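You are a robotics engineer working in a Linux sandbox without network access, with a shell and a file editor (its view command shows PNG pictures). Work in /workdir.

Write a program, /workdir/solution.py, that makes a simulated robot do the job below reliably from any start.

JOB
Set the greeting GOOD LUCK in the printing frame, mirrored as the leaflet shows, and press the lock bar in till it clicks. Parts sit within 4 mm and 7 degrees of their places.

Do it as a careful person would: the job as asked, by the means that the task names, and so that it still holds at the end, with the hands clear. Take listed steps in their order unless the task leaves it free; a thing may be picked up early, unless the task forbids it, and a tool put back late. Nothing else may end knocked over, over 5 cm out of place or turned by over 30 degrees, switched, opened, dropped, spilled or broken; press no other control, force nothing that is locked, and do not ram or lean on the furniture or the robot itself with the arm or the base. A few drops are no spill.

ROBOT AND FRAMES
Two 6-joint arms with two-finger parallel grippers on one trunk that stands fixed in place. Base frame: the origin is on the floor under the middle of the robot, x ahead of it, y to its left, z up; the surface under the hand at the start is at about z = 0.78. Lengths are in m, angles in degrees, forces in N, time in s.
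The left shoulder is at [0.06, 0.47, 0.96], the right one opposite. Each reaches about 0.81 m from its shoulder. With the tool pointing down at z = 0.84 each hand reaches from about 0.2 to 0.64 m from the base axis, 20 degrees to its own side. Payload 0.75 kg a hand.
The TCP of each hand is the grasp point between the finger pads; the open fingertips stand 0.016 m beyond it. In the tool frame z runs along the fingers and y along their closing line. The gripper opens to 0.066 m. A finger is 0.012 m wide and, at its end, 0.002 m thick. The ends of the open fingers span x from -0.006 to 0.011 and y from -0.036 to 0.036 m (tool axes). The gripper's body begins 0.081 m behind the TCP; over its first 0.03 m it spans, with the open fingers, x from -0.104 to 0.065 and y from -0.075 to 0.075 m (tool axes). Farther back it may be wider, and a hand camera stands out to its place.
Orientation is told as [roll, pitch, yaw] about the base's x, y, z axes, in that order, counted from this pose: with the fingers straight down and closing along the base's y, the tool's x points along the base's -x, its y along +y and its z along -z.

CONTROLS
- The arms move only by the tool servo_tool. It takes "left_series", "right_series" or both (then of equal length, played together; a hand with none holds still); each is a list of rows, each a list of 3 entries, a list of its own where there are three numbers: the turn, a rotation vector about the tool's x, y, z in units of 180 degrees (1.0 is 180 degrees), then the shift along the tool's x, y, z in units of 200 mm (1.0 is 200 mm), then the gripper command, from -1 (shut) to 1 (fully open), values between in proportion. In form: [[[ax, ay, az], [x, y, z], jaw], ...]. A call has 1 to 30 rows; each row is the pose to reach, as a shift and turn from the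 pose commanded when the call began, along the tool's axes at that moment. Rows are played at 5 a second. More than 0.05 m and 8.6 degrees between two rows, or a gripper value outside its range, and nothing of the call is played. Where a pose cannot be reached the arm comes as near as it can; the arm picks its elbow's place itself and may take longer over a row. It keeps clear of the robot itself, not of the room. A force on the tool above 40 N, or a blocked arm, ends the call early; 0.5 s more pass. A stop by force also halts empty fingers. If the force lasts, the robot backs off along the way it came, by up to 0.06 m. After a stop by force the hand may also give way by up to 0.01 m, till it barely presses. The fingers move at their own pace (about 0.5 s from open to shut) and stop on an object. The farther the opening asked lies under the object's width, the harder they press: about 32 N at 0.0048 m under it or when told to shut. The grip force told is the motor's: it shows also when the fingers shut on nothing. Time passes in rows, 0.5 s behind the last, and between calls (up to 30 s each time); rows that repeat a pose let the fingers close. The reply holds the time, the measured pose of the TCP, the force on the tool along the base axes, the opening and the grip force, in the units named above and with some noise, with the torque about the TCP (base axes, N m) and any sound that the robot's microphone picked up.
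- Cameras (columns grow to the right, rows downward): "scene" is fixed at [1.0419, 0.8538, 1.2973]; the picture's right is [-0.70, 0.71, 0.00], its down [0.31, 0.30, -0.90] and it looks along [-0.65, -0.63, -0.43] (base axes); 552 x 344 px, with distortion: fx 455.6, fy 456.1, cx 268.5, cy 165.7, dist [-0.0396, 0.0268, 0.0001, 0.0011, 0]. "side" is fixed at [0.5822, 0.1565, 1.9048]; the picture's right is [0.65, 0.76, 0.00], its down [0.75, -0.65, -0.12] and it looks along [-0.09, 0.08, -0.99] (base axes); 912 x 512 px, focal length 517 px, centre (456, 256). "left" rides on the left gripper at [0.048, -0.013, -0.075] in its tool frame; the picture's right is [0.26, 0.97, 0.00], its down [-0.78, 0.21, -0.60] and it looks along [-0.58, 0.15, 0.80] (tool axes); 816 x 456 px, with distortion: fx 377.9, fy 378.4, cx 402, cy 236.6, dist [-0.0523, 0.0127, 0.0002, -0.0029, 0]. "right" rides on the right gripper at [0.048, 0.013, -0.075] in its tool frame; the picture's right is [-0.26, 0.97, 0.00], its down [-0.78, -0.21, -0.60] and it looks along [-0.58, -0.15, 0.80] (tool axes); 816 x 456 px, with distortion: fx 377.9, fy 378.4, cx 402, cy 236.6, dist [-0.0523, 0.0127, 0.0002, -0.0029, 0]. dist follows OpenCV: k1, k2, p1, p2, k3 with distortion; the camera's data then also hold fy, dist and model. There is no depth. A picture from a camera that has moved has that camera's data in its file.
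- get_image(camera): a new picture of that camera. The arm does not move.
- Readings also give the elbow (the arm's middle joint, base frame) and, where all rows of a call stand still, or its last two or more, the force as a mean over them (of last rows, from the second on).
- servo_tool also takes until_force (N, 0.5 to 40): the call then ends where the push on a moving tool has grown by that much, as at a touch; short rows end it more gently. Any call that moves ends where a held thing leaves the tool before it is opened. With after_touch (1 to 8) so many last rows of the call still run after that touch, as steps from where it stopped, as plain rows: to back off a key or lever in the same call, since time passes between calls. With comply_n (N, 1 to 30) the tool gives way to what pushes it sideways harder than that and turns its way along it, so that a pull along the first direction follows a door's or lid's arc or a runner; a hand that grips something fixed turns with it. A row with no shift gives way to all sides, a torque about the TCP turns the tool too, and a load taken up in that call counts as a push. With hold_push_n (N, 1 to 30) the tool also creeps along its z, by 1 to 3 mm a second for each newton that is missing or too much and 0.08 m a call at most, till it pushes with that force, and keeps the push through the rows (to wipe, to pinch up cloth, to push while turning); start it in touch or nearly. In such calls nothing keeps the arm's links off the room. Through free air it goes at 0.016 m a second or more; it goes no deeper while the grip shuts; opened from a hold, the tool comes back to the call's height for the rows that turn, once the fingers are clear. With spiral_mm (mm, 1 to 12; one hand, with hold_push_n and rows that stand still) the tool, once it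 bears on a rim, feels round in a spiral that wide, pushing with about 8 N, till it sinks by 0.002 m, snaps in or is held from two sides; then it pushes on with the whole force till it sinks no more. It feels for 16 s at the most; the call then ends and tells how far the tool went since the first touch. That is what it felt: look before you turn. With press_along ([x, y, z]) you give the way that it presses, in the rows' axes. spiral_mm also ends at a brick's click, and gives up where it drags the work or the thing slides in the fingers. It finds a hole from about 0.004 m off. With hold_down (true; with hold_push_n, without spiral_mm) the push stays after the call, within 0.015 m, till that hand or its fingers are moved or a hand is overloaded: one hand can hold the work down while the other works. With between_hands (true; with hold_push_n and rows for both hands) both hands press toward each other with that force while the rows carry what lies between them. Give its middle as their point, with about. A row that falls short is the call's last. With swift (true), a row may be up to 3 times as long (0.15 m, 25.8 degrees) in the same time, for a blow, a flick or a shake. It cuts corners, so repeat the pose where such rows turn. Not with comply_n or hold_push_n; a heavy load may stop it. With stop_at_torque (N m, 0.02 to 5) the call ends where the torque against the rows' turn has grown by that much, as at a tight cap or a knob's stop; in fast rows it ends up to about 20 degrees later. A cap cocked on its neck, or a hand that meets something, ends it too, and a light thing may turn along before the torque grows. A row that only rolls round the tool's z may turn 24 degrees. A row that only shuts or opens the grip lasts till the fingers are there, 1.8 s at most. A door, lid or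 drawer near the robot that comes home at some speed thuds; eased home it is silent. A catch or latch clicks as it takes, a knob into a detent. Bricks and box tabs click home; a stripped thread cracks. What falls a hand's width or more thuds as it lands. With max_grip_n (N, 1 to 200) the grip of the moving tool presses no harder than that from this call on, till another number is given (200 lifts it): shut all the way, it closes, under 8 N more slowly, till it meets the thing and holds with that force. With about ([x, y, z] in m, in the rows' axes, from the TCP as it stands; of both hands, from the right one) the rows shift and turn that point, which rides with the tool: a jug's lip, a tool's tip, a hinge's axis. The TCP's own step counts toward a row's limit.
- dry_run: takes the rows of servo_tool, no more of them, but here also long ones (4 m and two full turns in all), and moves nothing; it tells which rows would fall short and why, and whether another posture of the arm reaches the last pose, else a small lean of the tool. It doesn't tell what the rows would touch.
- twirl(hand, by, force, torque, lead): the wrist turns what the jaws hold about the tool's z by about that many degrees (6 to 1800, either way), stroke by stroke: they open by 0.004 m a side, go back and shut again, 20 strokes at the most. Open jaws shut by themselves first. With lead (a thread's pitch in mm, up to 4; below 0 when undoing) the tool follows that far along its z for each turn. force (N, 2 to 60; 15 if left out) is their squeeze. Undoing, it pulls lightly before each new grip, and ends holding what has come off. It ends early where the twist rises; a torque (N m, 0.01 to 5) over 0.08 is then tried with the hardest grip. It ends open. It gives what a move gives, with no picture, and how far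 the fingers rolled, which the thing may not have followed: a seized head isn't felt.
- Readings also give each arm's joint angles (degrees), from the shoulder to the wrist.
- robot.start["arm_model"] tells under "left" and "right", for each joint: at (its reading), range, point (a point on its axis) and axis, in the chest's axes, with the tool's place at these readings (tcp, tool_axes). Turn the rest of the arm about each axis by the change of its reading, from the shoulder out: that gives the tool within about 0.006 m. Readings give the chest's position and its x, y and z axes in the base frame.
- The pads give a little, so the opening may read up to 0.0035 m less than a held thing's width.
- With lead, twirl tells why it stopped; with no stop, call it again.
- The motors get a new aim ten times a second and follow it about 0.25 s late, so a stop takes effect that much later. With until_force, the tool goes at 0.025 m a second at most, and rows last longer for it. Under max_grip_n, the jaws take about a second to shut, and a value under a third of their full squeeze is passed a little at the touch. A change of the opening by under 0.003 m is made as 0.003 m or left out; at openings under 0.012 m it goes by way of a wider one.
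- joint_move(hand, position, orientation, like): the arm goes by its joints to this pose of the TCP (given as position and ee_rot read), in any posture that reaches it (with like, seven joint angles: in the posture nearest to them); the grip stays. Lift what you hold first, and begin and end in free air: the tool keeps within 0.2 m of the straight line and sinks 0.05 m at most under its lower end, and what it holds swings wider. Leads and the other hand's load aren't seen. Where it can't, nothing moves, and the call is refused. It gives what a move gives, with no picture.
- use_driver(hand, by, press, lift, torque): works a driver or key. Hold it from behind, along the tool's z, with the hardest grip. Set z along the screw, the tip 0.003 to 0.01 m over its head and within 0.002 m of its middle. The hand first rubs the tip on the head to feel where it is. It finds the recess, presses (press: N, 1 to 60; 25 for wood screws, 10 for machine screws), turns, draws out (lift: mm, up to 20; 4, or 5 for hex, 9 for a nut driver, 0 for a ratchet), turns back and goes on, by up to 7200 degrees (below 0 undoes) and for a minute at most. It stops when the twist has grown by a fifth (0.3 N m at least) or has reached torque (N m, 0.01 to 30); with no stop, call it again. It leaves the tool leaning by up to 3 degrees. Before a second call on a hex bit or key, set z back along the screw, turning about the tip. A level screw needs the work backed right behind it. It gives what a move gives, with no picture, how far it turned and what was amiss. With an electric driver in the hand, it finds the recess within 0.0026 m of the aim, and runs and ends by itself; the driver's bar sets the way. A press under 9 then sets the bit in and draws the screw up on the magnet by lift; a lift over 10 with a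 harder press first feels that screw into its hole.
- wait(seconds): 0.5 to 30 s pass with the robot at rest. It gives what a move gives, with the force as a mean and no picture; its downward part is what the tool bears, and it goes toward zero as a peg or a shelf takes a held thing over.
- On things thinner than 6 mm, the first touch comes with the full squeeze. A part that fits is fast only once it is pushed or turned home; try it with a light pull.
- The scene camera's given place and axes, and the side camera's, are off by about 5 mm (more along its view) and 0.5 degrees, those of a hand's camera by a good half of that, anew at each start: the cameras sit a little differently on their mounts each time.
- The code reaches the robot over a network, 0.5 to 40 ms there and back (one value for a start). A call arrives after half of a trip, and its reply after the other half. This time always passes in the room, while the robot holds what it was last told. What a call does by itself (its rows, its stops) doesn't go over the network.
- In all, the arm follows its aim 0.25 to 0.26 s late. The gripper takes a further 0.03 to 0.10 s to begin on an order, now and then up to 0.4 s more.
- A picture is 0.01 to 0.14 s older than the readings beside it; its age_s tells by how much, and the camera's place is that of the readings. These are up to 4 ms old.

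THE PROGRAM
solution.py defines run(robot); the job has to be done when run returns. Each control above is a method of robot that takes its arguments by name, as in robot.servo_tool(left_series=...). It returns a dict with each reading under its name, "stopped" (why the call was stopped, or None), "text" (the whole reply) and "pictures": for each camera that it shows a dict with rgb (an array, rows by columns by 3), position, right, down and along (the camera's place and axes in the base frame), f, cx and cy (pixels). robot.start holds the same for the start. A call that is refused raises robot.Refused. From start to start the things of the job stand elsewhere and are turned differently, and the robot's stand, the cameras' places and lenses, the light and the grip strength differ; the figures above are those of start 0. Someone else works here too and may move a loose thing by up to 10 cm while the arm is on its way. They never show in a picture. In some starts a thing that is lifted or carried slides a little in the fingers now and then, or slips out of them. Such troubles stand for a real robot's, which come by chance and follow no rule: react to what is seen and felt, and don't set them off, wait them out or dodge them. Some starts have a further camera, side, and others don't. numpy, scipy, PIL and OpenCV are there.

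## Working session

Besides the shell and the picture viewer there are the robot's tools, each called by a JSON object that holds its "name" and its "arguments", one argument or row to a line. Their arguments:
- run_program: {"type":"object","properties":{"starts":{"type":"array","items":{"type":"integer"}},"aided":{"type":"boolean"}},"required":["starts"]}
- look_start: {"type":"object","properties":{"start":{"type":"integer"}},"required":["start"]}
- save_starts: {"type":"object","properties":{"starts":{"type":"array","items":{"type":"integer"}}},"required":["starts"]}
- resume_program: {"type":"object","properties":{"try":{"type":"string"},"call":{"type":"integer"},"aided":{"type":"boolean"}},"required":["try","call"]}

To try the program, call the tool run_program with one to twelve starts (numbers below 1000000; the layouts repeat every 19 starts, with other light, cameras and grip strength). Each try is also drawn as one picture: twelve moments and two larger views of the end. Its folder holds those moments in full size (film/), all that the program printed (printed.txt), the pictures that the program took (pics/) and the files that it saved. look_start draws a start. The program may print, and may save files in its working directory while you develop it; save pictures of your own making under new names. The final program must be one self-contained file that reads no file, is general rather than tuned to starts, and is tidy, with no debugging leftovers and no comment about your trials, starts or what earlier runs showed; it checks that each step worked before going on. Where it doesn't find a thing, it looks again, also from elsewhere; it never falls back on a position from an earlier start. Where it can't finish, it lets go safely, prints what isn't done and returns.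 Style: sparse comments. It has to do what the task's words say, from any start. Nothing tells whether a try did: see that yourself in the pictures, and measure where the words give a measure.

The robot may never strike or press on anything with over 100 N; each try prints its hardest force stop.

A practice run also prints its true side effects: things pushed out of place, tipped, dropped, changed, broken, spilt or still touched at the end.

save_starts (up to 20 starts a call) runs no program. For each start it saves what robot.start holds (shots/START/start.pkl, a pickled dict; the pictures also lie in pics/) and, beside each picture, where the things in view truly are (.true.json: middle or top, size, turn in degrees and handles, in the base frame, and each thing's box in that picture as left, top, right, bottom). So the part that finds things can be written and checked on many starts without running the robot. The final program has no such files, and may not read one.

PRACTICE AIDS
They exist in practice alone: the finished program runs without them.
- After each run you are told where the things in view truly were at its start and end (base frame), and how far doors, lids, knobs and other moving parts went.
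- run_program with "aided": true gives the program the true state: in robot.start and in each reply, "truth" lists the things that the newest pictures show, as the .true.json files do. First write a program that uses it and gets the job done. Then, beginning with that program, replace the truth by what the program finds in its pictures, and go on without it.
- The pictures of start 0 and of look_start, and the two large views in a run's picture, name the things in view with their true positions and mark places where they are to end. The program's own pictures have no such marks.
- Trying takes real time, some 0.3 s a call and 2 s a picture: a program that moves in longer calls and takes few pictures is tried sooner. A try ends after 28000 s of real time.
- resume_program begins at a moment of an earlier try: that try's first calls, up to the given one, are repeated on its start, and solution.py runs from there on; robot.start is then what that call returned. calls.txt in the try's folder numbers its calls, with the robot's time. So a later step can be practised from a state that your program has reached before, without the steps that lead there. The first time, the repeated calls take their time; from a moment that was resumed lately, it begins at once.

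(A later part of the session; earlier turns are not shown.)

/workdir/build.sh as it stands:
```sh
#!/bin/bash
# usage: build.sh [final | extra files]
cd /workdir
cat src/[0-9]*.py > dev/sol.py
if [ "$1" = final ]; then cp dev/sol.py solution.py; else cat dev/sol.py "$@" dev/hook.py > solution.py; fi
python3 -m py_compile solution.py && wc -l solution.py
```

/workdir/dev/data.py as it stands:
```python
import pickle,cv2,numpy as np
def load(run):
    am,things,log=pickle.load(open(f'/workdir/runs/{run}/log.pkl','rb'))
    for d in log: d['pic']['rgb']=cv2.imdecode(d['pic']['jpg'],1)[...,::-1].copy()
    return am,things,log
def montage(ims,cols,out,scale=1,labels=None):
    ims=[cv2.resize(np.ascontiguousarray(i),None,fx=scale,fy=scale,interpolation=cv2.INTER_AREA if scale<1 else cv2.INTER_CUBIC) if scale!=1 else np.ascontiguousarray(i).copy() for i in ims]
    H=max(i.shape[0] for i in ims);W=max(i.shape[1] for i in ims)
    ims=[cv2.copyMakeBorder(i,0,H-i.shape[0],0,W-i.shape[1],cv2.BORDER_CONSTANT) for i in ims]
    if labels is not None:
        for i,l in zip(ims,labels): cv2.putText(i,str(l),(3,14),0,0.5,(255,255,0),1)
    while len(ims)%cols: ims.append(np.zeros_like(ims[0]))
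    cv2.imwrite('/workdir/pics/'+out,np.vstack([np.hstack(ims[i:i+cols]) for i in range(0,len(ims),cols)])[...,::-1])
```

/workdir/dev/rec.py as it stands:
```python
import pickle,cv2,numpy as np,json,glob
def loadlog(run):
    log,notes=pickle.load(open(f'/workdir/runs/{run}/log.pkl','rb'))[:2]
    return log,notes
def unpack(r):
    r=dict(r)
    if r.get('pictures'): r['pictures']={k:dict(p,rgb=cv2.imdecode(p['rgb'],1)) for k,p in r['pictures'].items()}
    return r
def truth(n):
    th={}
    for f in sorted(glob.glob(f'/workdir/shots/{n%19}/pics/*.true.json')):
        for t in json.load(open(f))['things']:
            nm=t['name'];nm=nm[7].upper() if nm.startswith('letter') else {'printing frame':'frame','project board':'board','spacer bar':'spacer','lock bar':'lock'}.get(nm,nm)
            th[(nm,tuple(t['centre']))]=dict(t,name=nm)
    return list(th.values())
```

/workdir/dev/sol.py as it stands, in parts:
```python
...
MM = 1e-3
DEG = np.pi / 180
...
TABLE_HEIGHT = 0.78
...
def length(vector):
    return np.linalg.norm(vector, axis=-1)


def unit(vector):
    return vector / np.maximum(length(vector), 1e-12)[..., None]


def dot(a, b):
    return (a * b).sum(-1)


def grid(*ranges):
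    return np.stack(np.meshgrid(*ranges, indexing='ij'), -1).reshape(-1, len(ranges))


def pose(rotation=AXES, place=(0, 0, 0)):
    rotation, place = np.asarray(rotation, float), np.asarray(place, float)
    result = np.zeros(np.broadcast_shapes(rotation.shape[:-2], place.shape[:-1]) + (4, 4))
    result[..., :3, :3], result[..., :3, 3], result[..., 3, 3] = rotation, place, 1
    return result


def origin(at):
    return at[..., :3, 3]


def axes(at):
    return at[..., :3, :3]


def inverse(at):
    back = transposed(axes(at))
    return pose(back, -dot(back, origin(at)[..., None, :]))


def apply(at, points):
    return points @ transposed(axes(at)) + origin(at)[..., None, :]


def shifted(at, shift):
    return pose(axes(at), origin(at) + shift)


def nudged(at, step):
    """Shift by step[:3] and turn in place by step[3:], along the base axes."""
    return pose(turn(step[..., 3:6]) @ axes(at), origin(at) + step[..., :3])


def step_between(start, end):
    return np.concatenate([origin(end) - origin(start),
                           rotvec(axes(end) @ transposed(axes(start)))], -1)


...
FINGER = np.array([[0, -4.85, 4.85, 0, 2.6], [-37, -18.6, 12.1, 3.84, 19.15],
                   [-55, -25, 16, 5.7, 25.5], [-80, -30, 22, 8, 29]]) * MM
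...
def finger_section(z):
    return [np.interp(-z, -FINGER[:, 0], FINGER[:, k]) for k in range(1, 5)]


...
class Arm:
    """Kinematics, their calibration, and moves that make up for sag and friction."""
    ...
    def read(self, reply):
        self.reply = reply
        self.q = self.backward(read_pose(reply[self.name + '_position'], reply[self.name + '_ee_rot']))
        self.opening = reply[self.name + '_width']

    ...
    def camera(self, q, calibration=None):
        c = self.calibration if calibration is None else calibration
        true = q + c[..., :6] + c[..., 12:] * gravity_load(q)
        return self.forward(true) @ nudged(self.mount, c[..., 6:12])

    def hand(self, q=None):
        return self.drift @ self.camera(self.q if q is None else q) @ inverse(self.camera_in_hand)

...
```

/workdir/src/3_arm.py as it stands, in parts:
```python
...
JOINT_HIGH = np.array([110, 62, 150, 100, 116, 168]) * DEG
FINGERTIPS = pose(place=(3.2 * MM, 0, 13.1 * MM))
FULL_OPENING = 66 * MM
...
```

View /workdir/pics/m.png

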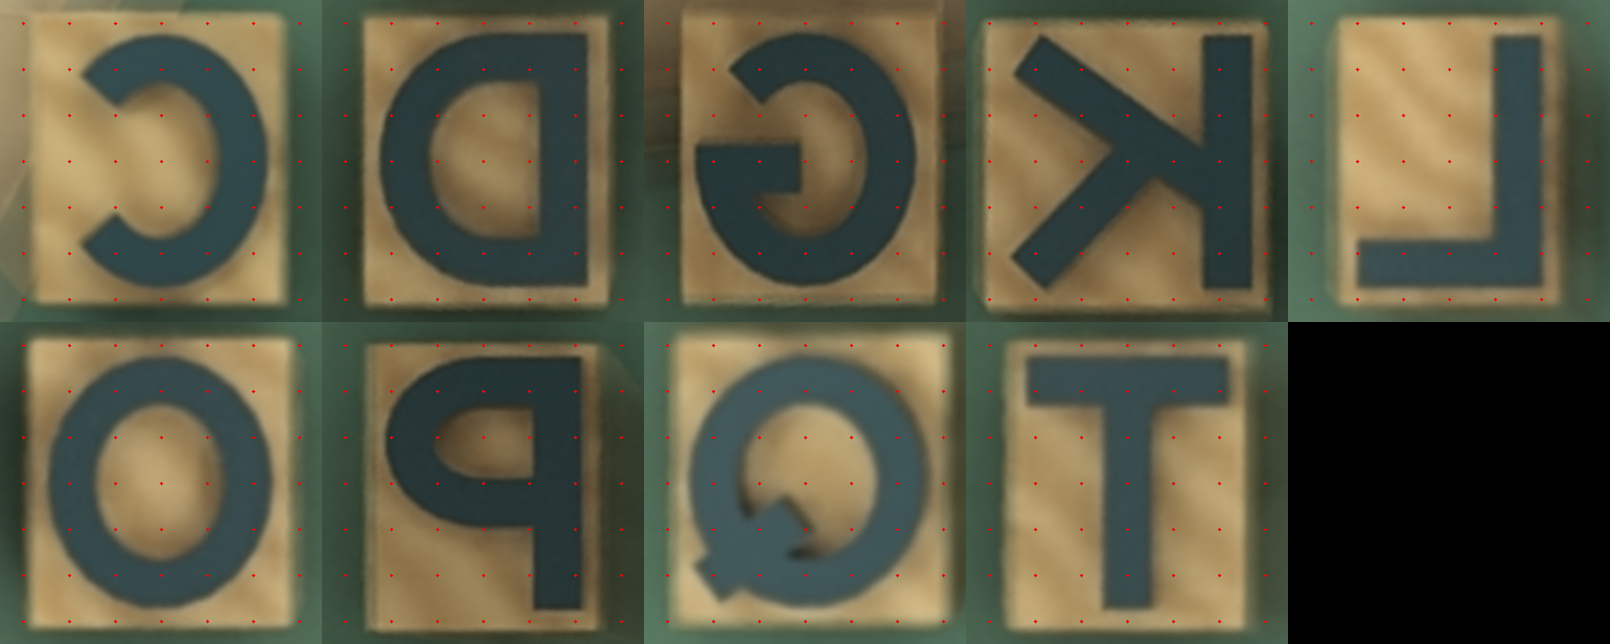

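```bash
cd /workdir/src; cat > 2_shapes.py <<'E'

# ---------------------------------------------------------------- shapes

# The frame's x runs along its rows and its y toward the red stripe; z = 0 is its floor.
ROWS = ('GOOD', 'LUCK')
BOARD = np.array([220, 500, 9]) * MM
FRAME = np.array([115.4, 110, 15.8]) * MM
POCKET = np.array([91.7, 86.3, 11]) * MM
SPACER = np.array([90.1, 15.8, 15.8]) * MM
LOCK = np.array([90, 17.8, 11]) * MM
KNOB = np.array([27.4, 11, 10.8]) * MM
BLOCK_DEPTH, BLOCK_HEIGHT, RELIEF, STROKE = 25.35 * MM, 21 * MM, 2.3 * MM, 4.2


def arc(x, y, a, b, start, end):
    angles = np.linspace(start, end, 25) * DEG
    return list(zip(x + a * np.cos(angles), y + b * np.sin(angles)))


# Each block's width and the middle lines of its mirrored letter, in mm.
LETTERS = {
    'C': (21.8, [arc(0, 0, 7.1, 8.9, -137, 137)]),
    'D': (21.5, [[(7, -11), (7, 11)], [(7, 8.9)] + arc(0.7, 0, 7.6, 8.9, 90, 270) + [(7, -8.9)]]),
    'G': (22.4, [arc(0, 0, 7.45, 8.9, -183, 130), [(-9.4, -0.6), (-0.4, -0.6)]]),
    'K': (25, [[(8.75, -11), (8.75, 11)], [(8.75, -3), (-8.6, 9.3)], [(1.6, 1), (-8.6, -9.7)]]),
    'L': (19.45, [[(5.95, -11), (5.95, 11)], [(5.95, -8.9), (-8, -8.9)]]),
    'O': (22.95, [arc(0, 0, 7.65, 8.9, 0, 375)]),
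    'P': (20.4, [[(6.5, -11), (6.5, 11)], [(6.5, 8.9)] + arc(0.5, 3.6, 6.9, 5.3, 90, 270) + [(6.5, -1.7)]]),
    'Q': (24, [arc(0.2, 0, 8.1, 8.9, 0, 375), [(-0.4, -2.6), (-8.4, -8.7)]]),
    'T': (21, [[(-8.8, 8.9), (8.8, 8.9)], [(0, 8.9), (0, -11)]]),
    'U': (24, [[(-8.2, 11)] + arc(0, -1, 8.2, 7.9, 180, 360) + [(8.2, 11)]]),
}


def draw_letter(letter):
    """The letter at 10 px a millimetre; columns run along x and rows along y."""
    image = np.zeros((280, 280), np.uint8)
    for line in LETTERS[letter][1]:
        line = np.array(line, float)
        across = unit(np.gradient(line, axis=0))[:, ::-1] * [-1, 1] * STROKE / 2
        for k in range(len(line) - 1):
            quad = np.vstack([line[k:k + 2] + across[k:k + 2], (line[k:k + 2] - across[k:k + 2])[::-1]])
            cv2.fillConvexPoly(image, np.round(quad * 10 + 139.5).astype(np.int32), 1)
    return image


class Shape:
    """Solid boxes, and points on edges that a camera can find.

    An edge point has a place, a direction, and a normal and a span for both faces that meet there.
    A ridge shows when one of these faces does; any other edge needs both.
    """

    def __init__(self, size):
        self.half = np.array(size) / 2
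        self.solids, self.rows = [], []

    def line(self, start, end, normals=(Z, Z), spans=(0 * Z, 0 * Z), ridge=True, spacing=4 * MM):
        count = max(3, int(length(end - start) / spacing))
        for share in (np.arange(count) + 1) / (count + 1):
            self.rows.append(np.r_[start + share * (end - start), unit(end - start),
                                   np.ravel(normals), np.ravel(spans), ridge])

    def box(self, centre, size, solid=True, spacing=3.5 * MM):
        half = np.diag(size) / 2
        if solid:
            self.solids.append((np.array(centre, float), np.array(size) / 2))
        for k, a, b in itertools.product(range(3), (-1, 1), (-1, 1)):
            first, second = a * half[k - 1], b * half[k - 2]
            middle = centre + first + second
            self.line(middle - half[k], middle + half[k], (unit(first), unit(second)),
                      (-2 * second, -2 * first), spacing=spacing)
        return self

    def done(self):
        rows = np.array(self.rows)
        self.points, self.directions, self.ridges = rows[:, :3], rows[:, 3:6], rows[:, 18] > 0
        self.normals, self.spans = rows[:, 6:12].reshape(-1, 2, 3), rows[:, 12:18].reshape(-1, 2, 3)
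        signs = grid(*[(-1, 0, 1)] * 3)
        self.hull = np.vstack([centre + signs * half for centre, half in self.solids])
        return self


def outline(width, depth, centre):
    corners = centre + np.array([[-1, -1, 0], [1, -1, 0], [1, 1, 0], [-1, 1, 0]]) * [width, depth, 0] / 2
    return zip(corners, np.roll(corners, -1, 0))


def frame_shape():
    shape, wall = Shape(FRAME), (FRAME - POCKET) / 2
    shape.box(Z * (POCKET[2] - FRAME[2] / 2), FRAME, solid=False, spacing=4.5 * MM)
    shape.solids.append((-Z * wall[2], np.r_[FRAME[:2] / 2, wall[2]]))
    for start, end in outline(*POCKET[:2], 0 * Z):
        out, up = unit(start + end), Z * POCKET[2]
        shape.line(start + up, end + up, (Z, -out), (out * wall, -up))
        shape.line(start, end, (Z, -out), (-out * POCKET, up), ridge=False)
        shape.solids.append((out * (POCKET + wall) / 2 + up / 2,
                             np.where(out != 0, wall, np.r_[FRAME[:2], POCKET[2]]) / 2))
    for start, end in outline(80.2 * MM, 6 * MM, np.array([0, 49.05, 11.3]) * MM):
        shape.line(start, end)
    return shape.done()


def lock_shape():
    shape = Shape(LOCK).box(0 * Z, LOCK).box(Z * (LOCK[2] + KNOB[2]) / 2, KNOB)
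    for side in (-1, 1):
        rivet = np.c_[arc(30 * side, 0, 3, 3, 0, 360)[::3], np.full(9, 5.7)] * MM
        for start, end in zip(rivet, rivet[1:]):
            shape.rows.append(np.r_[(start + end) / 2, unit(end - start), Z, Z, np.zeros(6), True])
    return shape.done()


def block_shape(letter):
    size = np.array([LETTERS[letter][0] * MM, BLOCK_DEPTH, BLOCK_HEIGHT])
    shape = Shape(size).box(0 * Z, size)
    contours, _ = cv2.findContours(draw_letter(letter), cv2.RETR_LIST, cv2.CHAIN_APPROX_NONE)
    for contour in contours:
        points = np.c_[(contour[:, 0] - 139.5) / 10 * MM, np.full(len(contour), BLOCK_HEIGHT / 2)]
        for k in range(0, len(points), 20):
            before, here, after = points[k - 7], points[k], points[(k + 7) % len(points)]
            if unit(here - before) @ unit(after - here) > 0.9:
                along = unit(after - before)
                out = np.cross(Z, along)
                shape.rows.append(np.r_[here + Z * RELIEF, along, Z, -out, np.zeros(6), False])
                shape.rows.append(np.r_[here, along, Z, out, np.zeros(6), False])
    return shape.done()


def plain_shape(size, spacing=3.5 * MM):
    return Shape(size).box(0 * Z, size, spacing=spacing).done()


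SHAPES = {'board': plain_shape(BOARD, 8 * MM), 'frame': frame_shape(), 'spacer': plain_shape(SPACER),
          'lock': lock_shape(), 'block': plain_shape([22.7 * MM] * 3),
          **{letter: block_shape(letter) for letter in LETTERS}}

# How far a pose may be off: shift, turn and, for a block not yet read, stretch.
FIXED = np.r_[[0.05 * MM] * 3, [0.02 * DEG] * 3]
SEEN = np.r_[[0.3 * MM] * 3, [0.7 * DEG] * 3]
RESTING = np.r_[3 * MM, 3 * MM, 0.3 * MM, 0.2 * DEG, 0.2 * DEG, 8 * DEG]
LOOSE = np.r_[[4 * MM] * 3, [10 * DEG] * 3]


class Body:
    """A thing with its pose. A 'block' is one whose letter is not known yet."""

    def __init__(self, name, at, doubt=LOOSE):
        self.name, self.at, self.expected, self.doubt = name, at, at, doubt
        self.shape, self.stretch = SHAPES.get(name), np.ones(3)

    def expect(self, at, doubt):
        self.at, self.expected, self.doubt = at, at, doubt

    @property
    def centre(self):
        return origin(self.at)

    @property
    def half(self):
        return self.shape.half * self.stretch

    @property
    def hull(self):
        return self.shape.hull * self.stretch

    def boxes(self, at=None):
        at = self.at if at is None else at
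        return [(at @ pose(place=centre), half * self.stretch) for centre, half in self.shape.solids]

E
cat > 4_vision.py <<'E'

# ---------------------------------------------------------------- measuring in pictures

def sample(image, pixels, method=cv2.INTER_LINEAR):
    pixels = pixels.astype(np.float32)
    return cv2.remap(image, pixels[..., 0], pixels[..., 1], method, borderMode=cv2.BORDER_REPLICATE)


class View:
    """A picture of a hand camera, and where that camera was."""

    def __init__(self, arm, picture):
        self.arm, self.q, self.opening = arm, arm.q, arm.opening
        self.image = picture['rgb'].astype(np.float32) / 255
        self.focus = np.array([picture['f'], picture.get('fy', picture['f'])])
        self.centre = np.array([picture['cx'], picture['cy']])
        self.distortion = np.array(picture.get('dist', np.zeros(5)), float)
        self.at = self.expected = arm.hand() @ arm.camera_in_hand
        self.doubt = np.r_[[1.5 * MM] * 3, [0.3 * DEG] * 3]
        tone = cv2.blur(np.sqrt(self.image + 0.01), (3, 1))
        self.grain = max(np.median(length(tone[2::8] - tone[:-2:8])), 0.005)
        self.mask_fingers()

    def mask_fingers(self):
        hidden = np.zeros(self.image.shape[:2], np.uint8)
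        wedge = [[x, y, z] for z, back, front, *ys in FINGER for x in (back, front) for y in ys]
        knuckle = [[x * MM, y * MM, z * MM] for x, z in arc(17, -68, 11, 11, -70, 110) for y in (6, 29)]
        for points, side in itertools.product((wedge, knuckle), (-1, 1)):
            local = apply(inverse(self.arm.camera_in_hand), (points + Y * self.opening / 2) * [1, side, 1])
            local = ((local + local[:, None]) / 2).reshape(-1, 3)
            cv2.fillConvexPoly(hidden, cv2.convexHull(self.pixels(local).astype(np.int32)), 1)
        self.free = 1 - cv2.dilate(hidden, np.ones((7, 7)))
        self.free[:4] = self.free[-4:] = self.free[:, :4] = self.free[:, -4:] = 0

    def pixels(self, local):
        flat = local[..., :2] / np.maximum(local[..., 2:], MM)
        x, y = flat[..., 0], flat[..., 1]
        k1, k2, p1, p2, k3 = self.distortion
        r = np.minimum(x * x + y * y, 2)
        bend = 1 + r * (k1 + r * (k2 + r * k3))
        tight = r < 2
        return np.stack([x * bend + tight * (2 * p1 * x * y + p2 * (r + 2 * x * x)),
                         y * bend + tight * (2 * p2 * x * y + p1 * (r + 2 * y * y))], -1) * self.focus + self.centre

    def local(self, points):
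        return (points - origin(self.at)) @ axes(self.at)

    def project(self, points):
        return self.pixels(self.local(points))

    def shows(self, pixels):
        height, width = self.free.shape
        return self.free[np.clip(pixels[..., 1], 0, height - 1).astype(int),
                         np.clip(pixels[..., 0], 0, width - 1).astype(int)] > 0

    def rays(self, pixels):
        flat = cv2.undistortPoints(((pixels - self.centre) / self.focus)[:, None], AXES, self.distortion)[:, 0]
        return np.c_[flat, np.ones(len(flat))]

    def hidden(self, points, bodies, own=None):
        result = np.zeros(len(points), bool)
        eye, middle = origin(self.at), points.mean(0)
        sight = unit(middle - eye)
        for body in bodies:
            if (length(np.cross(body.centre - eye, sight))
                    > length(body.half) + length(points - middle).max() + 10 * MM):
                continue
            grow = 0.4 * MM if body is not own and body.name not in ('board', 'frame') else -0.3 * MM
            for at, half in body.boxes():
                start, way = (points - origin(at)) @ axes(at), (eye - points) @ axes(at) + 1e-12
                low, high = (-half - grow - start) / way, (half + grow - start) / way
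                leaves = np.maximum(low, high).min(1)
                result |= (leaves > np.minimum(low, high).max(1)) & (leaves > 0.005)
        return result

    def edges(self, body, others):
        """The body's edge points in sight: their numbers, pixels and normals in the picture."""
        shape, turned = body.shape, axes(body.at).T
        own = shape.points * body.stretch
        points = apply(body.at, own)
        facing = dot(shape.normals, ((origin(self.at) - body.centre) @ turned.T - own)[:, None]) > 0
        pixels = self.project(points)
        seen = np.flatnonzero(np.where(shape.ridges, facing.any(1), facing.all(1)) & self.shows(pixels))
        if len(seen):
            seen = seen[~self.hidden(points[seen], {body, *others}, body)]
        points, pixels = points[seen], pixels[seen]
        along = self.project(points + 0.1 * MM * shape.directions[seen] @ turned) - pixels
        normals = unit(along)[:, ::-1] * [-1, 1]
        spans = shape.spans[seen] @ turned
        widths = np.abs(dot(self.project(points[:, None] + spans) - pixels[:, None], normals[:, None]))
        clear = ((~facing[seen] | (widths > 3.5) | ~spans.any(-1)).all(1)
                 & (length(along) * self.local(points)[:, 2] > 0.025 * MM * self.focus[0]))
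        return seen[clear], pixels[clear], normals[clear]

    def profiles(self, pixels, normals, reach):
        """Offsets across the edges, with the contrast there as seen and in linear light."""
        steps = np.arange(-reach - 2, reach + 2.1, 0.5)
        line = pixels[:, None] + steps[:, None] * normals[:, None]
        along = (normals[:, ::-1] * [1, -1])[:, None]
        colours = sum(sample(self.image, line + k * along, cv2.INTER_CUBIC) for k in (-1.2, 0, 1.2)).clip(0) / 3
        tone, light = np.sqrt(colours + 0.01), colours ** 2.2
        return ((steps[3:] + steps[:-3]) / 2, length(tone[:, 3:] - tone[:, :-3]) / self.grain,
                length(light[:, 3:] - light[:, :-3]))

    def find_edges(self, pixels, normals, reach):
        """The offset of the likeliest edge near each point, and how clear it is (0 to 1)."""
        offsets, contrast, light = self.profiles(pixels, normals, reach)
        inner = contrast[:, 2:-2]
        peaks = (inner >= contrast[:, 1:-3]) & (inner > contrast[:, 3:-1])
        score = peaks * np.minimum(inner, 10 + 0.1 * inner) * np.exp(-(offsets[2:-2] / reach) ** 2)
        rows, best = np.arange(len(pixels)), score.argmax(1) + 2
        clear = np.clip((contrast[rows, best] - 1.8) / 4, 0, 1) * (score.max(1) > 0)
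        best += np.argmax([light[rows, best + k] for k in (-1, 0, 1)], 0) - 1
        a, b, c = (light[rows, best + k] for k in (-1, 0, 1))
        return offsets[best] + np.clip(0.25 * (a - c) / np.minimum(a - 2 * b + c, -1e-9), -0.5, 0.5), clear

    def slopes(self, points, normals):
        """How far a pixel moves along its normal when its point moves."""
        local = self.local(points)
        return (np.c_[normals, -dot(normals, local[:, :2]) / local[:, 2]]
                * self.focus[0] / local[:, 2:] @ axes(self.at).T)


def levers(slopes, points, centre):
    return np.c_[slopes, np.cross(points - centre, slopes)]


class Fit:
    """One least-squares step for the poses of views and bodies, and for the arms' calibration."""

    def __init__(self, views, bodies=(), arms=()):
        self.views, self.bodies, self.arms = views, bodies, arms
        things = [*views, *bodies, *arms]
        sizes = [6] * len(views) + [9] * len(bodies) + [len(Arm.SPREAD)] * len(arms)
        self.columns = dict(zip(things, np.split(np.arange(sum(sizes)), np.cumsum(sizes))))
        self.matrix, self.pull = np.zeros((sum(sizes),) * 2), np.zeros(sum(sizes))

    def add(self, errors, weights, *terms):
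        terms = [(self.columns[thing][:slope.shape[1]], slope) for thing, slope in terms if thing in self.columns]
        if terms:
            columns, slopes = (np.hstack(part) for part in zip(*terms))
            self.matrix[np.ix_(columns, columns)] += slopes.T @ (slopes * weights[:, None])
            self.pull[columns] += slopes.T @ (weights * errors)

    def solve(self):
        for view in self.views:
            if view.arm in self.arms:
                model = view.arm.camera(view.q)
                tweaks = view.arm.calibration + 1e-5 * np.eye(len(Arm.SPREAD))
                slopes = step_between(model, view.arm.camera(view.q, tweaks)).T / 1e-5
                self.add(step_between(view.at, model), np.repeat([0.6 * MM, 0.12 * DEG], 3) ** -2,
                         (view, np.eye(6)), (view.arm, -slopes))
            else:
                self.add(step_between(view.at, view.expected), view.doubt ** -2, (view, np.eye(6)))
        for body in self.bodies:
            doubt = np.r_[body.doubt, [0.06 if body.name == 'block' else 1e-5] * 3]
            self.add(np.r_[step_between(body.at, body.expected), 1 - body.stretch], doubt ** -2, (body, np.eye(9)))
        for arm in self.arms:
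            self.add(-arm.calibration, Arm.SPREAD ** -2, (arm, np.eye(len(Arm.SPREAD))))
        step = np.linalg.solve(self.matrix, self.pull)
        for thing in [*self.views, *self.bodies]:
            thing.at = nudged(thing.at, step[self.columns[thing]])
        for body in self.bodies:
            body.stretch = body.stretch + step[self.columns[body][6:]]
        for arm in self.arms:
            arm.calibration = arm.calibration + step[self.columns[arm]]


def match_features(views):
    """Pairs of views with the rays along which both see the same spots."""
    sift, found = cv2.SIFT_create(700, contrastThreshold=0.02), []
    for view in views:
        grey = np.sqrt(view.image.mean(2))
        points, codes = sift.detectAndCompute((grey * 255).astype(np.uint8), cv2.erode(view.free, np.ones((13, 13))))
        if len(points) > 10:
            found.append((view, view.rays(np.array([point.pt for point in points]) - 0.25),
                          np.sqrt(codes / codes.sum(1, keepdims=True))))
    pairs = []
    for (a, rays_a, codes_a), (b, rays_b, codes_b) in itertools.combinations(found, 2):
        distance = 2 - 2 * codes_a @ codes_b.T
        best, two = distance.argmin(1), np.partition(distance, 1, axis=1)
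        good = (two[:, 0] < 0.65 * two[:, 1]) & (distance.argmin(0)[best] == np.arange(len(best)))
        if good.sum() >= 5:
            pairs.append((a, b, rays_a[good], rays_b[best[good]]))
    return pairs


def add_features(fit, pairs, slack):
    """Rays to one spot meet, and mostly near the table's top."""
    for a, b, *rays in pairs:
        rays = [ray @ axes(view.at).T for view, ray in zip((a, b), rays)]
        leans = [ray / np.minimum(ray[:, 2:], -0.1) for ray in rays]
        hits = [origin(view.at) + lean * (TABLE_HEIGHT + 6 * MM - view.at[2, 3]) for view, lean in zip((a, b), leans)]
        parallax, apart = leans[0] - leans[1], hits[1] - hits[0]
        ways = [np.cross(Z, unit(parallax)), unit(parallax)]
        doubts = [slack, np.hypot(slack, 15 * MM * length(parallax))]
        errors = [dot(apart, way) for way in ways]
        trust = (1 + (errors[0] / doubts[0]) ** 2 + (errors[1] / doubts[1]) ** 2) ** -2
        for way, error, share in zip(ways, errors, (0.2, 0.2 * (slack > 3 * MM))):
            slopes = [levers(way - Z * dot(way, lean)[:, None], hit, origin(view.at))
                      for view, lean, hit in zip((a, b), leans, hits)]
            fit.add(error, share * trust / slack ** 2, (a, slopes[0]), (b, -slopes[1]))


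def calibrate(views, pairs):
    arms = list(dict.fromkeys(view.arm for view in views))
    for slack in np.repeat([60, 30, 15, 8, 4, 2, 1, 0.5], 3) * MM:
        fit = Fit(views, arms=arms)
        add_features(fit, pairs, slack)
        fit.solve()


def refine(views, bodies, others=(), reaches=(5, 3, 2), cameras=False, arms=(), pairs=()):
    """Moves the bodies, and the cameras if asked, till the bodies' edges lie on the pictures'."""
    everything = [*bodies, *others]
    for reach in reaches:
        matches = []
        for view, body in itertools.product(views, everything if cameras else bodies):
            seen, pixels, normals = view.edges(body, everything)
            if len(seen):
                offsets, clear = view.find_edges(pixels, normals, reach)
                matches.append((view, body, seen, pixels + offsets[:, None] * normals, normals, clear))
        for slack in (reach / 2, reach / 3):
            fit = Fit(views if cameras else [], bodies, arms)
            add_features(fit, pairs, 0.5 * MM)
            for view, body, seen, found, normals, clear in matches:
                own = body.shape.points[seen]
                points = apply(body.at, own * body.stretch)
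                errors, slopes = dot(found - view.project(points), normals), view.slopes(points, normals)
                fit.add(errors, clear / (1 + (errors / slack) ** 2) ** 2,
                        (view, -levers(slopes, points, origin(view.at))),
                        (body, np.c_[levers(slopes, points, body.centre), slopes @ axes(body.at) * own]))
            fit.solve()


def support(views, body, others):
    """The share of the body's edge points in sight that lie on an edge, and their number."""
    hits = [[]]
    for view in views:
        seen, pixels, normals = view.edges(body, others)
        if len(seen):
            offsets, clear = view.find_edges(pixels, normals, 2)
            hits.append(np.minimum(3 * clear, 1) * (np.abs(offsets) < 1))
    hits = np.concatenate(hits)
    return hits.sum() / max(len(hits), 1), len(hits)


def best_step(views, bodies, others, steps, centre):
    """Which of the steps, about the centre, best brings the bodies onto edges in the pictures."""
    score = -0.01 * length(steps / (np.abs(steps).max(0) + 1e-9))
    for view, body in itertools.product(views, bodies):
        seen, pixels, normals = view.edges(body, [*bodies, *others])
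        if len(seen):
            points = apply(body.at, body.shape.points[seen] * body.stretch)
            moves = levers(view.slopes(points, normals), points, centre) @ steps.T
            offsets, contrast, _ = view.profiles(pixels, normals, min(np.ceil(np.abs(moves).max()), 40))
            ridge = contrast >= cv2.dilate(contrast, np.ones((1, 5)))
            gain = cv2.dilate((ridge * np.clip((contrast - 1.8) / 6, 0, 1)).astype(np.float32), np.ones((1, 5)))
            gain = cv2.GaussianBlur(gain, (9, 1), 2)
            index = np.clip(np.round((moves - offsets[0]) * 2), 0, len(offsets) - 1).astype(int)
            score = score + np.take_along_axis(gain, index, 1).sum(0)
    return steps[score.argmax()]


def find_fingers(arm, views):
    """Measures where the camera sits relative to the fingertips, from their outline."""
    view = copy.copy(views[0])
    view.image = np.median([other.image for other in views], 0)
    view.free = np.ones_like(view.free)
    view.at = view.expected = arm.camera_in_hand
    view.doubt = np.repeat([3 * MM, 0.3 * DEG], 3)
    fingers = Body('fingers', np.eye(4), FIXED)
    fingers.shape = shape = Shape(Z)
    opening = np.mean([other.opening for other in views])
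    for side in (-1, 1):
        def corner(z, x, y):
            section = finger_section(z * MM)
            return np.array([section[x], side * (section[y] + opening / 2), z * MM])
        for start, end in (((0, 1, 3), (-22, 1, 3)), ((0, 0, 2), (-37, 0, 2)), ((0, 0, 2), (0, 1, 2))):
            shape.line(corner(*start), corner(*end), (-Z, -Z), spacing=1.5 * MM)
    shape.solids.append((Z, 0 * Z))
    shape.done()
    for reach in (6, 2):
        steps = grid(*[np.linspace(-reach, reach, 13) * MM] * 3, [0], [0], [0])
        view.at = shifted(view.at, -best_step([view], [fingers], [], steps, 0 * Z)[:3])
    refine([view], [], [fingers], (6, 4, 3, 2, 2), cameras=True)
    if support([view], fingers, [])[0] > 0.7:
        arm.camera_in_hand = view.at
        for other in views:
            other.mask_fingers()
        return True
    return False

E
cd ..; ./build.sh; cat > dev/surv.py <<'E'
import sys,time,pickle,numpy as np,cv2
from rec import *
from data import montage
import sol as S
np.set_printoptions(precision=2,suppress=True,linewidth=200)
RUNS={n:f'008_start{n}' if n in(1,5) else f'009_start{n}' for n in(0,1,2,3,4,5,6,8,9,10,11,12)}
class R: pass
def views_of(run):
    log,_=loadlog(run);rb=R();rb.start=unpack(log[0][2]);arms={h:S.Arm(rb,h) for h in('left','right')};V=[]
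    for n,kw,r in log[1:]:
        if n=='get_image': a=arms[kw['camera']];V.append(S.View(a,unpack(r)['pictures'][a.name]))
        else:
            for a in arms.values(): a.read(r)
    return arms,V
E
cd dev; cat > t1.py <<'E'
from surv import *
ims=[]
for n in map(int,sys.argv[1:]):
    arms,V=views_of(RUNS[n]);t=time.time()
    for a in arms.values():
        c0=a.camera_in_hand;ok=S.find_fingers(a,[v for v in V if v.arm is a][:4]);d=S.step_between(c0,a.camera_in_hand);print(n,a.name,ok,d[:3]*1000,np.degrees(d[3:]),'grain %.3f'%V[0].grain)
        v=[v for v in V if v.arm is a][1];im=(v.image**.6*255).astype(np.uint8).copy();im[cv2.Canny(v.free*255,50,100)>0]=255,0,0;ims.append(im)
    t1=time.time();P=S.match_features(V[:8]);S.calibrate(V[:8],P);c8={h:a.calibration for h,a in arms.items()}
    for v in V[8:]: v.at=v.arm.camera(v.q)
    A=[v.at for v in V];P=S.match_features(V);t2=time.time();S.calibrate(V,P)
    print('  t',round(t1-t,1),round(t2-t1,1),round(time.time()-t2,1),len(P),sum(len(p[2]) for p in P),'moved',np.abs([S.step_between(a,v.at) for a,v in zip(A,V)]).max(0)*np.repeat([1000,57.3],3))
    for a in arms.values():
        E=np.array([S.step_between(a.camera(v.q),v.at) for v in V if v.arm is a]);c=a.calibration
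        print('  ',np.degrees(c[:6]),c[6:9]*1000,np.degrees(c[9:12]),np.degrees(c[13:17]),'res',E.std(0)*np.repeat([1000,57.3],3))
montage(ims[:4],2,'m.png',.8)
E
OMP_NUM_THREADS=1 python3 t1.py 0 5 9
```

```text
852 solution.py
0 left True [-0.41  0.41 -6.35] [-0.11  0.03  0.06] grain 0.012
0 right True [ 2.64 -1.65 -3.71] [ 0.12  0.05 -0.07] grain 0.012
  t 0.5 8.1 7.3 325 12341 moved [1.18 0.93 2.18 0.14 0.32 0.14]
   [ 1.08 -0.17 -0.28  0.09  4.02  2.68] [-0.45  0.89 -3.02] [0.05 0.07 0.02] [ 0.03  0.2   0.   -0.16] res [0.11 0.11 0.15 0.03 0.03 0.03]
   [ 1.39 -0.08 -0.15 -0.99 -1.02  0.29] [ 2.15 -1.75  0.41] [0.04 0.07 0.04] [-0.08 -0.01  0.08  0.01] res [0.08 0.05 0.08 0.01 0.02 0.02]
5 left True [ 2.59  1.5  -5.22] [-0.12 -0.04 -0.29] grain 0.008
5 right True [ 3.45 -2.96 -2.11] [ 0.32  0.   -0.16] grain 0.008
  t 0.4 7.2 6.3 325 11840 moved [4.9  2.49 4.38 0.37 0.42 0.21]
   [-0.03 -0.22  0.13  0.35  0.08  1.99] [ 2.44  1.96 -2.08] [-0.03 -0.09 -0.02] [ 0.05  0.22  0.11 -0.09] res [0.15 0.11 0.07 0.02 0.03 0.03]
   [-1.47 -0.64  0.42  4.59 -0.23 -1.97] [ 2.85 -2.57  1.14] [ 0.25 -0.02  0.03] [ 0.19  0.16  0.04 -0.05] res [0.11 0.09 0.06 0.02 0.02 0.03]
9 left True [-0.3  -1.19 -3.61] [-0.1  -0.    0.13] grain 0.009
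9 right True [ 1.76 -3.68 -0.09] [ 0.26  0.08 -0.07] grain 0.009
  t 0.6 6.3 5.0 325 12622 moved [2.18 1.26 0.74 0.15 0.11 0.13]
   [ 0.73 -0.07 -0.17 -0.77  0.89  2.27] [-0.43 -0.55 -0.22] [ 0.   -0.04  0.03] [ 0.05 -0.01 -0.02  0.03] res [0.05 0.07 0.08 0.02 0.02 0.02]
   [ 0.29  0.1  -0.32  0.48 -1.11  2.93] [ 1.79 -3.14  1.75] [0.19 0.08 0.08] [-0.01  0.01 -0.05 -0.04] res [0.08 0.08 0.08 0.01 0.02 0.01]
```

View /workdir/pics/m.png

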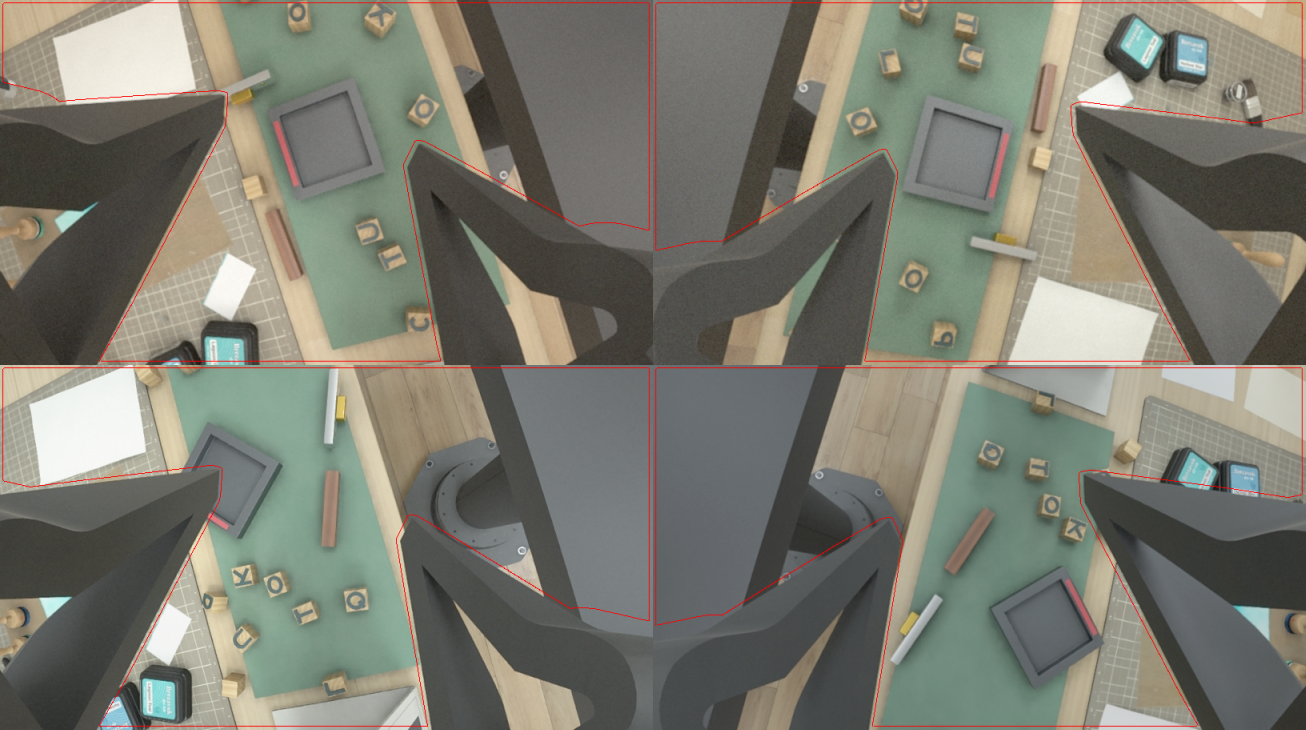

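```bash
cd /workdir; sed -i 's/FINGERTIPS = pose(place=(3.2 \* MM, 0, 13.1 \* MM))/FINGERTIPS = pose(place=(2.85 * MM, 0, 16.2 * MM))/' src/3_arm.py
sed -i 's/np.repeat(\[0.6 \* MM, 0.12 \* DEG\], 3)/np.repeat([0.25 * MM, 0.05 * DEG], 3)/' src/4_vision.py; ./build.sh; cd dev; cat >> surv.py <<'E'
import os
def calibrated(n,run=None):
    run=run or RUNS[n];arms,V=views_of(run);f=f'cache_{run}.pkl'
    if os.path.exists(f):
        A,P=pickle.load(open(f,'rb'))
        for h,a in arms.items(): a.calibration,a.camera_in_hand=A[h]
        for v,p in zip(V,P): v.at=v.expected=p;v.mask_fingers()
    else:
        for a in arms.values(): assert S.find_fingers(a,[v for v in V if v.arm is a][:4])
        for v in V: v.mask_fingers()
        S.calibrate(V,S.match_features(V))
        pickle.dump(({h:(a.calibration,a.camera_in_hand) for h,a in arms.items()},[v.at for v in V]),open(f,'wb'))
    return arms,V
E
cat > t2.py <<'E'
from surv import *
for n in map(int,sys.argv[1:]):
    arms,V=calibrated(n)
    print(n,[ (np.degrees(a.calibration[:6]).round(1).tolist(),(1000*(S.origin(S.FINGERTIPS@a.camera_in_hand)-S.origin(a.mount)-a.calibration[6:9])).round(1).tolist()) for a in arms.values()])
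E
export OMP_NUM_THREADS=1; (python3 t2.py 0 1 2 3 4 5 & python3 t2.py 6 8 9 10 11 12; wait)
cat > t3.py <<'E'
from surv import *
ims=[]
for n in map(int,sys.argv[1:]):
    arms,V=calibrated(n);c=[t for t in truth(n) if t['name']=='board'][0]['centre']
    x,y=np.meshgrid(np.arange(240,-165,-1),np.arange(330,-330,-1),indexing='ij')
    for z in(.781,.803):
        P=np.stack([x/1000+c[0],y/1000+c[1],x*0+z],-1);A=[]
        for v in V[8:]:
            uv=v.project(P);im=S.sample(v.image,uv);im[~v.shows(uv)]=np.nan;A.append(im)
        A=np.array(A);m=np.nan_to_num(np.nanmedian(A,0));ims.append((m**.8*255).astype(np.uint8))
    cnt=np.isfinite(A[...,0]).sum(0);ims.append(np.dstack([np.clip(cnt*30,0,255)]*3).astype(np.uint8))
montage(ims,3,'m.png',.85)
E
python3 t3.py 1 3 8 10 2>/dev/null
```

```text
852 solution.py
0 [([1.1, -0.2, -0.4, 0.1, 4.1, 2.7], [-0.9, -0.4, 0.8]), ([1.3, -0.2, -0.1, -1.0, -1.0, 0.3], [-0.5, -0.1, 0.0])]
1 [([-1.0, 0.6, -0.2, 2.9, -1.0, -1.5], [-1.3, -0.2, 0.1]), ([0.8, 0.7, -0.6, -2.3, 0.5, -0.3], [-0.6, -0.3, -0.9])]
2 [([0.6, -0.1, 0.2, -1.5, -1.3, -0.4], [-0.1, -0.6, -1.0]), ([0.7, 0.1, -0.4, -1.8, -0.8, 3.1], [0.4, -0.0, -1.5])]
3 [([-0.6, 0.1, -0.0, 0.8, -0.1, -1.8], [-0.3, -0.4, -1.1]), ([1.1, 0.3, -0.0, -3.7, 1.1, 2.7], [-0.3, 0.2, -2.0])]
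4 [([-0.2, 0.6, -0.2, 0.7, 1.5, -3.9], [-1.2, -0.5, 0.5]), ([0.1, 0.7, -0.4, -0.4, 2.0, 3.8], [-1.3, -0.5, 1.0])]
5 [([-0.1, -0.0, -0.1, 0.4, 0.1, 2.0], [-0.5, -0.4, 0.3]), ([-1.5, -0.6, 0.4, 4.6, -0.2, -2.0], [0.3, -0.3, -0.2])]
6 [([0.4, 0.3, -0.2, -2.4, -0.5, -1.5], [-0.6, -0.6, 0.0]), ([-0.4, 0.1, 0.4, -0.3, 1.1, -1.0], [-0.4, 0.3, 0.2])]
8 [([-0.2, -0.5, -0.0, -0.7, 0.6, -1.0], [-0.3, -0.8, -0.6]), ([0.1, -0.3, 0.3, -1.3, 1.9, -1.8], [-0.5, -0.2, -0.0])]
9 [([0.8, -0.1, -0.2, -0.8, 0.9, 2.3], [-0.1, -0.7, -0.6]), ([0.3, 0.1, -0.3, 0.5, -1.1, 2.9], [-0.3, -0.5, 0.8])]
10 [([0.2, -0.1, 0.3, -0.6, 1.1, -2.0], [-0.5, -0.5, 0.8]), ([-0.3, -0.2, 0.2, 1.3, 0.5, -1.1], [-0.5, 0.1, 0.3])]
11 [([0.9, -1.0, 0.6, -2.0, 0.5, -0.9], [-0.6, -0.4, 0.4]), ([-0.9, -0.7, 0.5, 3.3, 0.1, -2.7], [-0.6, -0.6, 1.8])]
12 [([1.4, -0.8, 0.3, -2.7, 1.3, 5.5], [0.3, -0.8, -1.5]), ([1.3, 0.1, -0.4, -2.6, -0.9, 2.3], [0.8, 0.2, -2.9])]
```

View /workdir/pics/m.png

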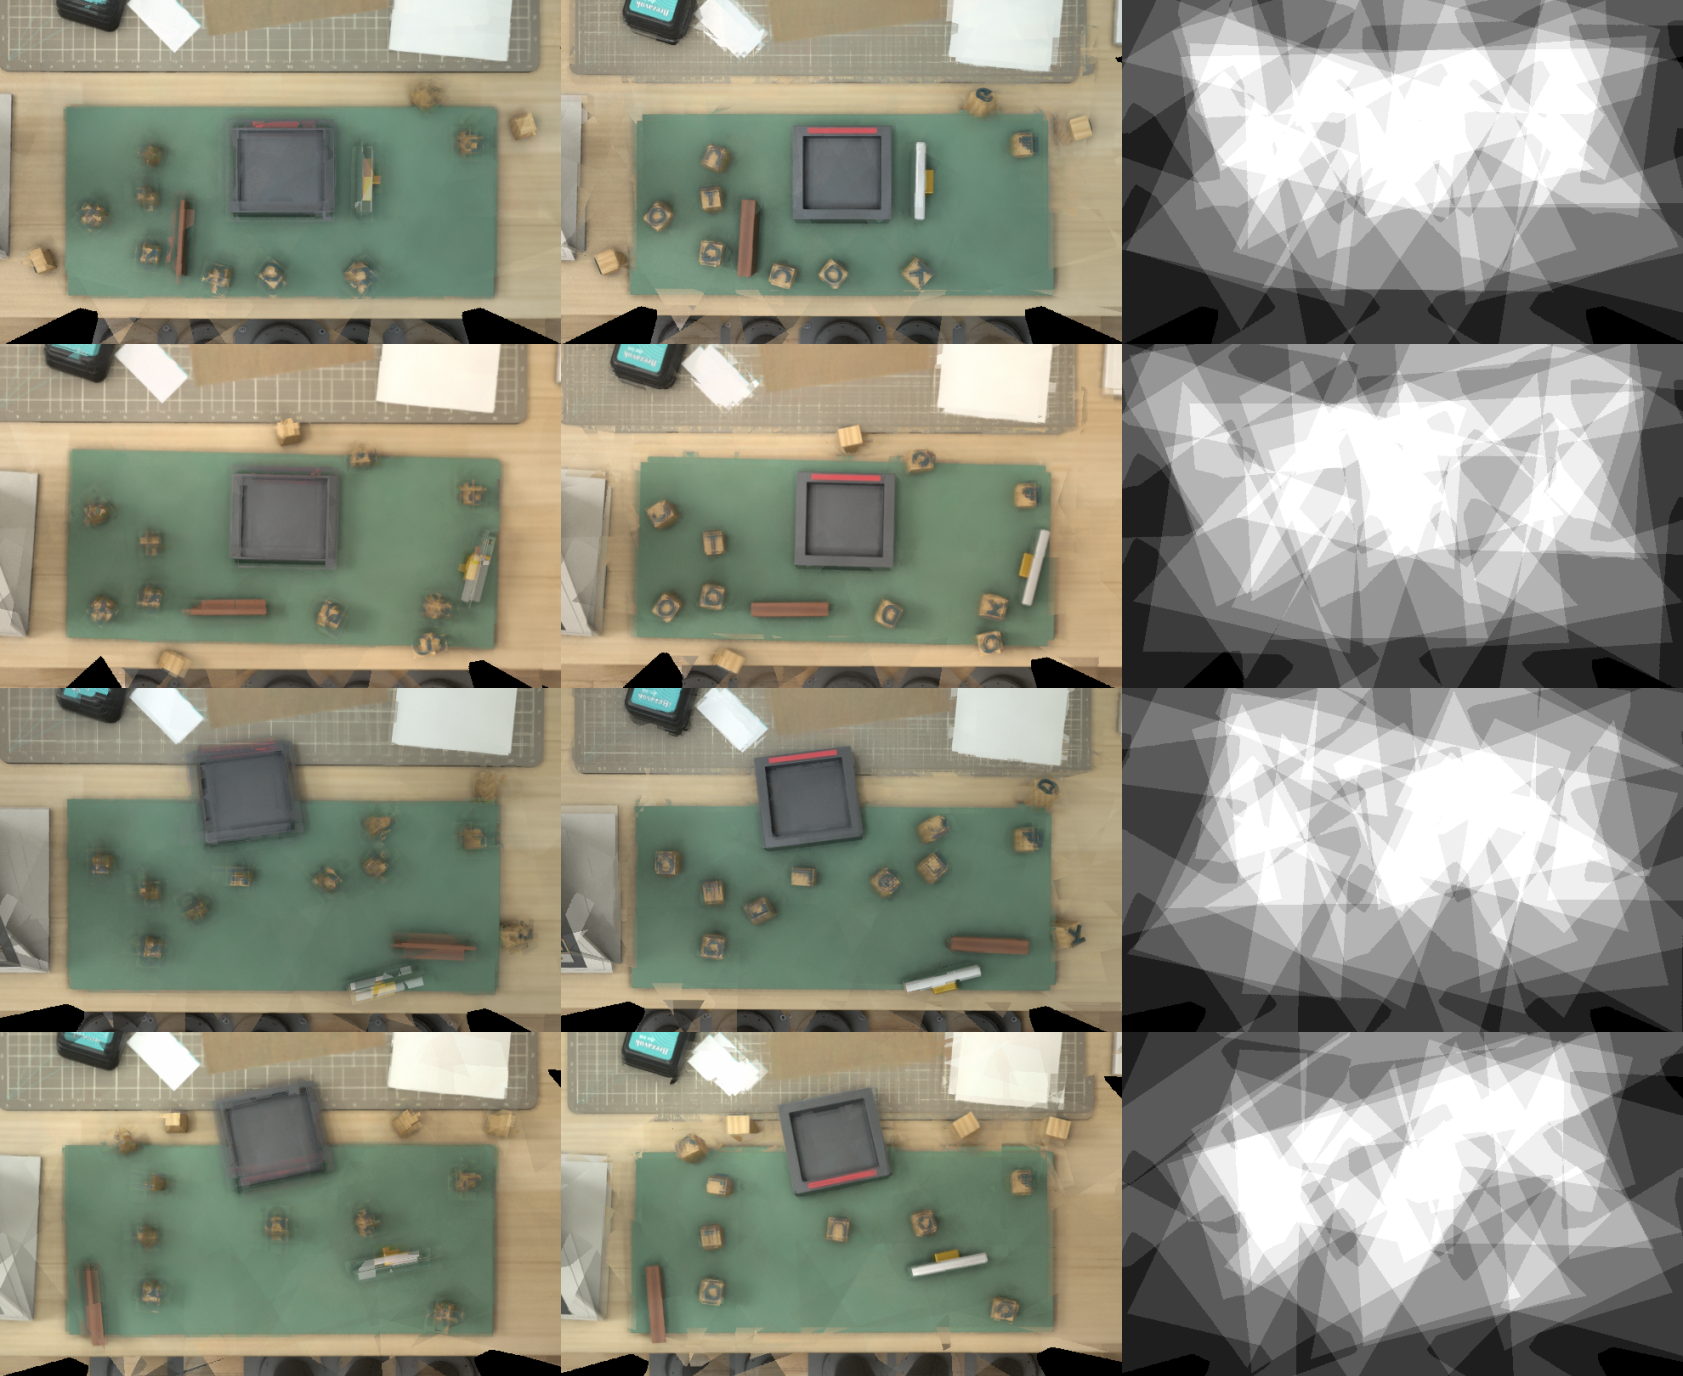

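```bash
cd /workdir/dev; cat > t3.py <<'E'
from surv import *
ims=[]
for n in map(int,sys.argv[1:]):
    arms,V=calibrated(n);c=[t for t in truth(n) if t['name']=='board'][0]['centre'];t=time.time()
    x,y=np.meshgrid(np.arange(220,-165,-1.5),np.arange(330,-330,-1.5),indexing='ij')
    zs=np.arange(-1,40,2.);C=[];G=[]
    T=[cv2.GaussianBlur(np.log(v.image+.03),(0,0),1.) for v in V]
    for z in zs:
        P=np.stack([x/1000+c[0],y/1000+c[1],x*0+.78+z/1000],-1).astype(np.float32);s1=s2=cnt=0
        for v,tone in zip(V,T):
            uv=cv2.resize(v.project(P[::1,::1]).astype(np.float32),P.shape[1::-1]);m=v.shows(uv).astype(np.float32)[...,None];im=S.sample(tone,uv)
            im=(im-cv2.blur(im*m,(9,9))/(cv2.blur(m,(9,9))[...,None]+1e-6))*m
            im=im/np.sqrt(cv2.blur((im*im).sum(2),(5,5))+.04**2)[...,None]
            s1=s1+im;s2=s2+(im*im).sum(2);cnt=cnt+m[...,0]
        agree=((s1*s1).sum(2)-s2)/np.maximum(cnt*(cnt-1),4)
        C.append(cv2.GaussianBlur(agree,(0,0),3.5))
    C=np.array(C);h=zs[C.argmax(0)];conf=C.max(0)
    raised=C[zs>14].max(0)-C[zs<12].max(0)
    ims.append((cv2.applyColorMap(np.clip(h*6.5,0,255).astype(np.uint8),cv2.COLORMAP_JET)[...,::-1]*np.clip(conf*3,0,1)[...,None]).astype(np.uint8))
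    ims.append(np.dstack([np.clip(raised*400+60,0,255)]*3).astype(np.uint8));print(time.time()-t)
montage(ims,4,'m.png',.95)
E
export OMP_NUM_THREADS=1;python3 t3.py 1 3 8 10 0 5 2>/dev/null
```

```text
27.48817491531372
16.22175121307373
15.047411441802979
19.344489336013794
23.420114278793335
25.16814112663269
```

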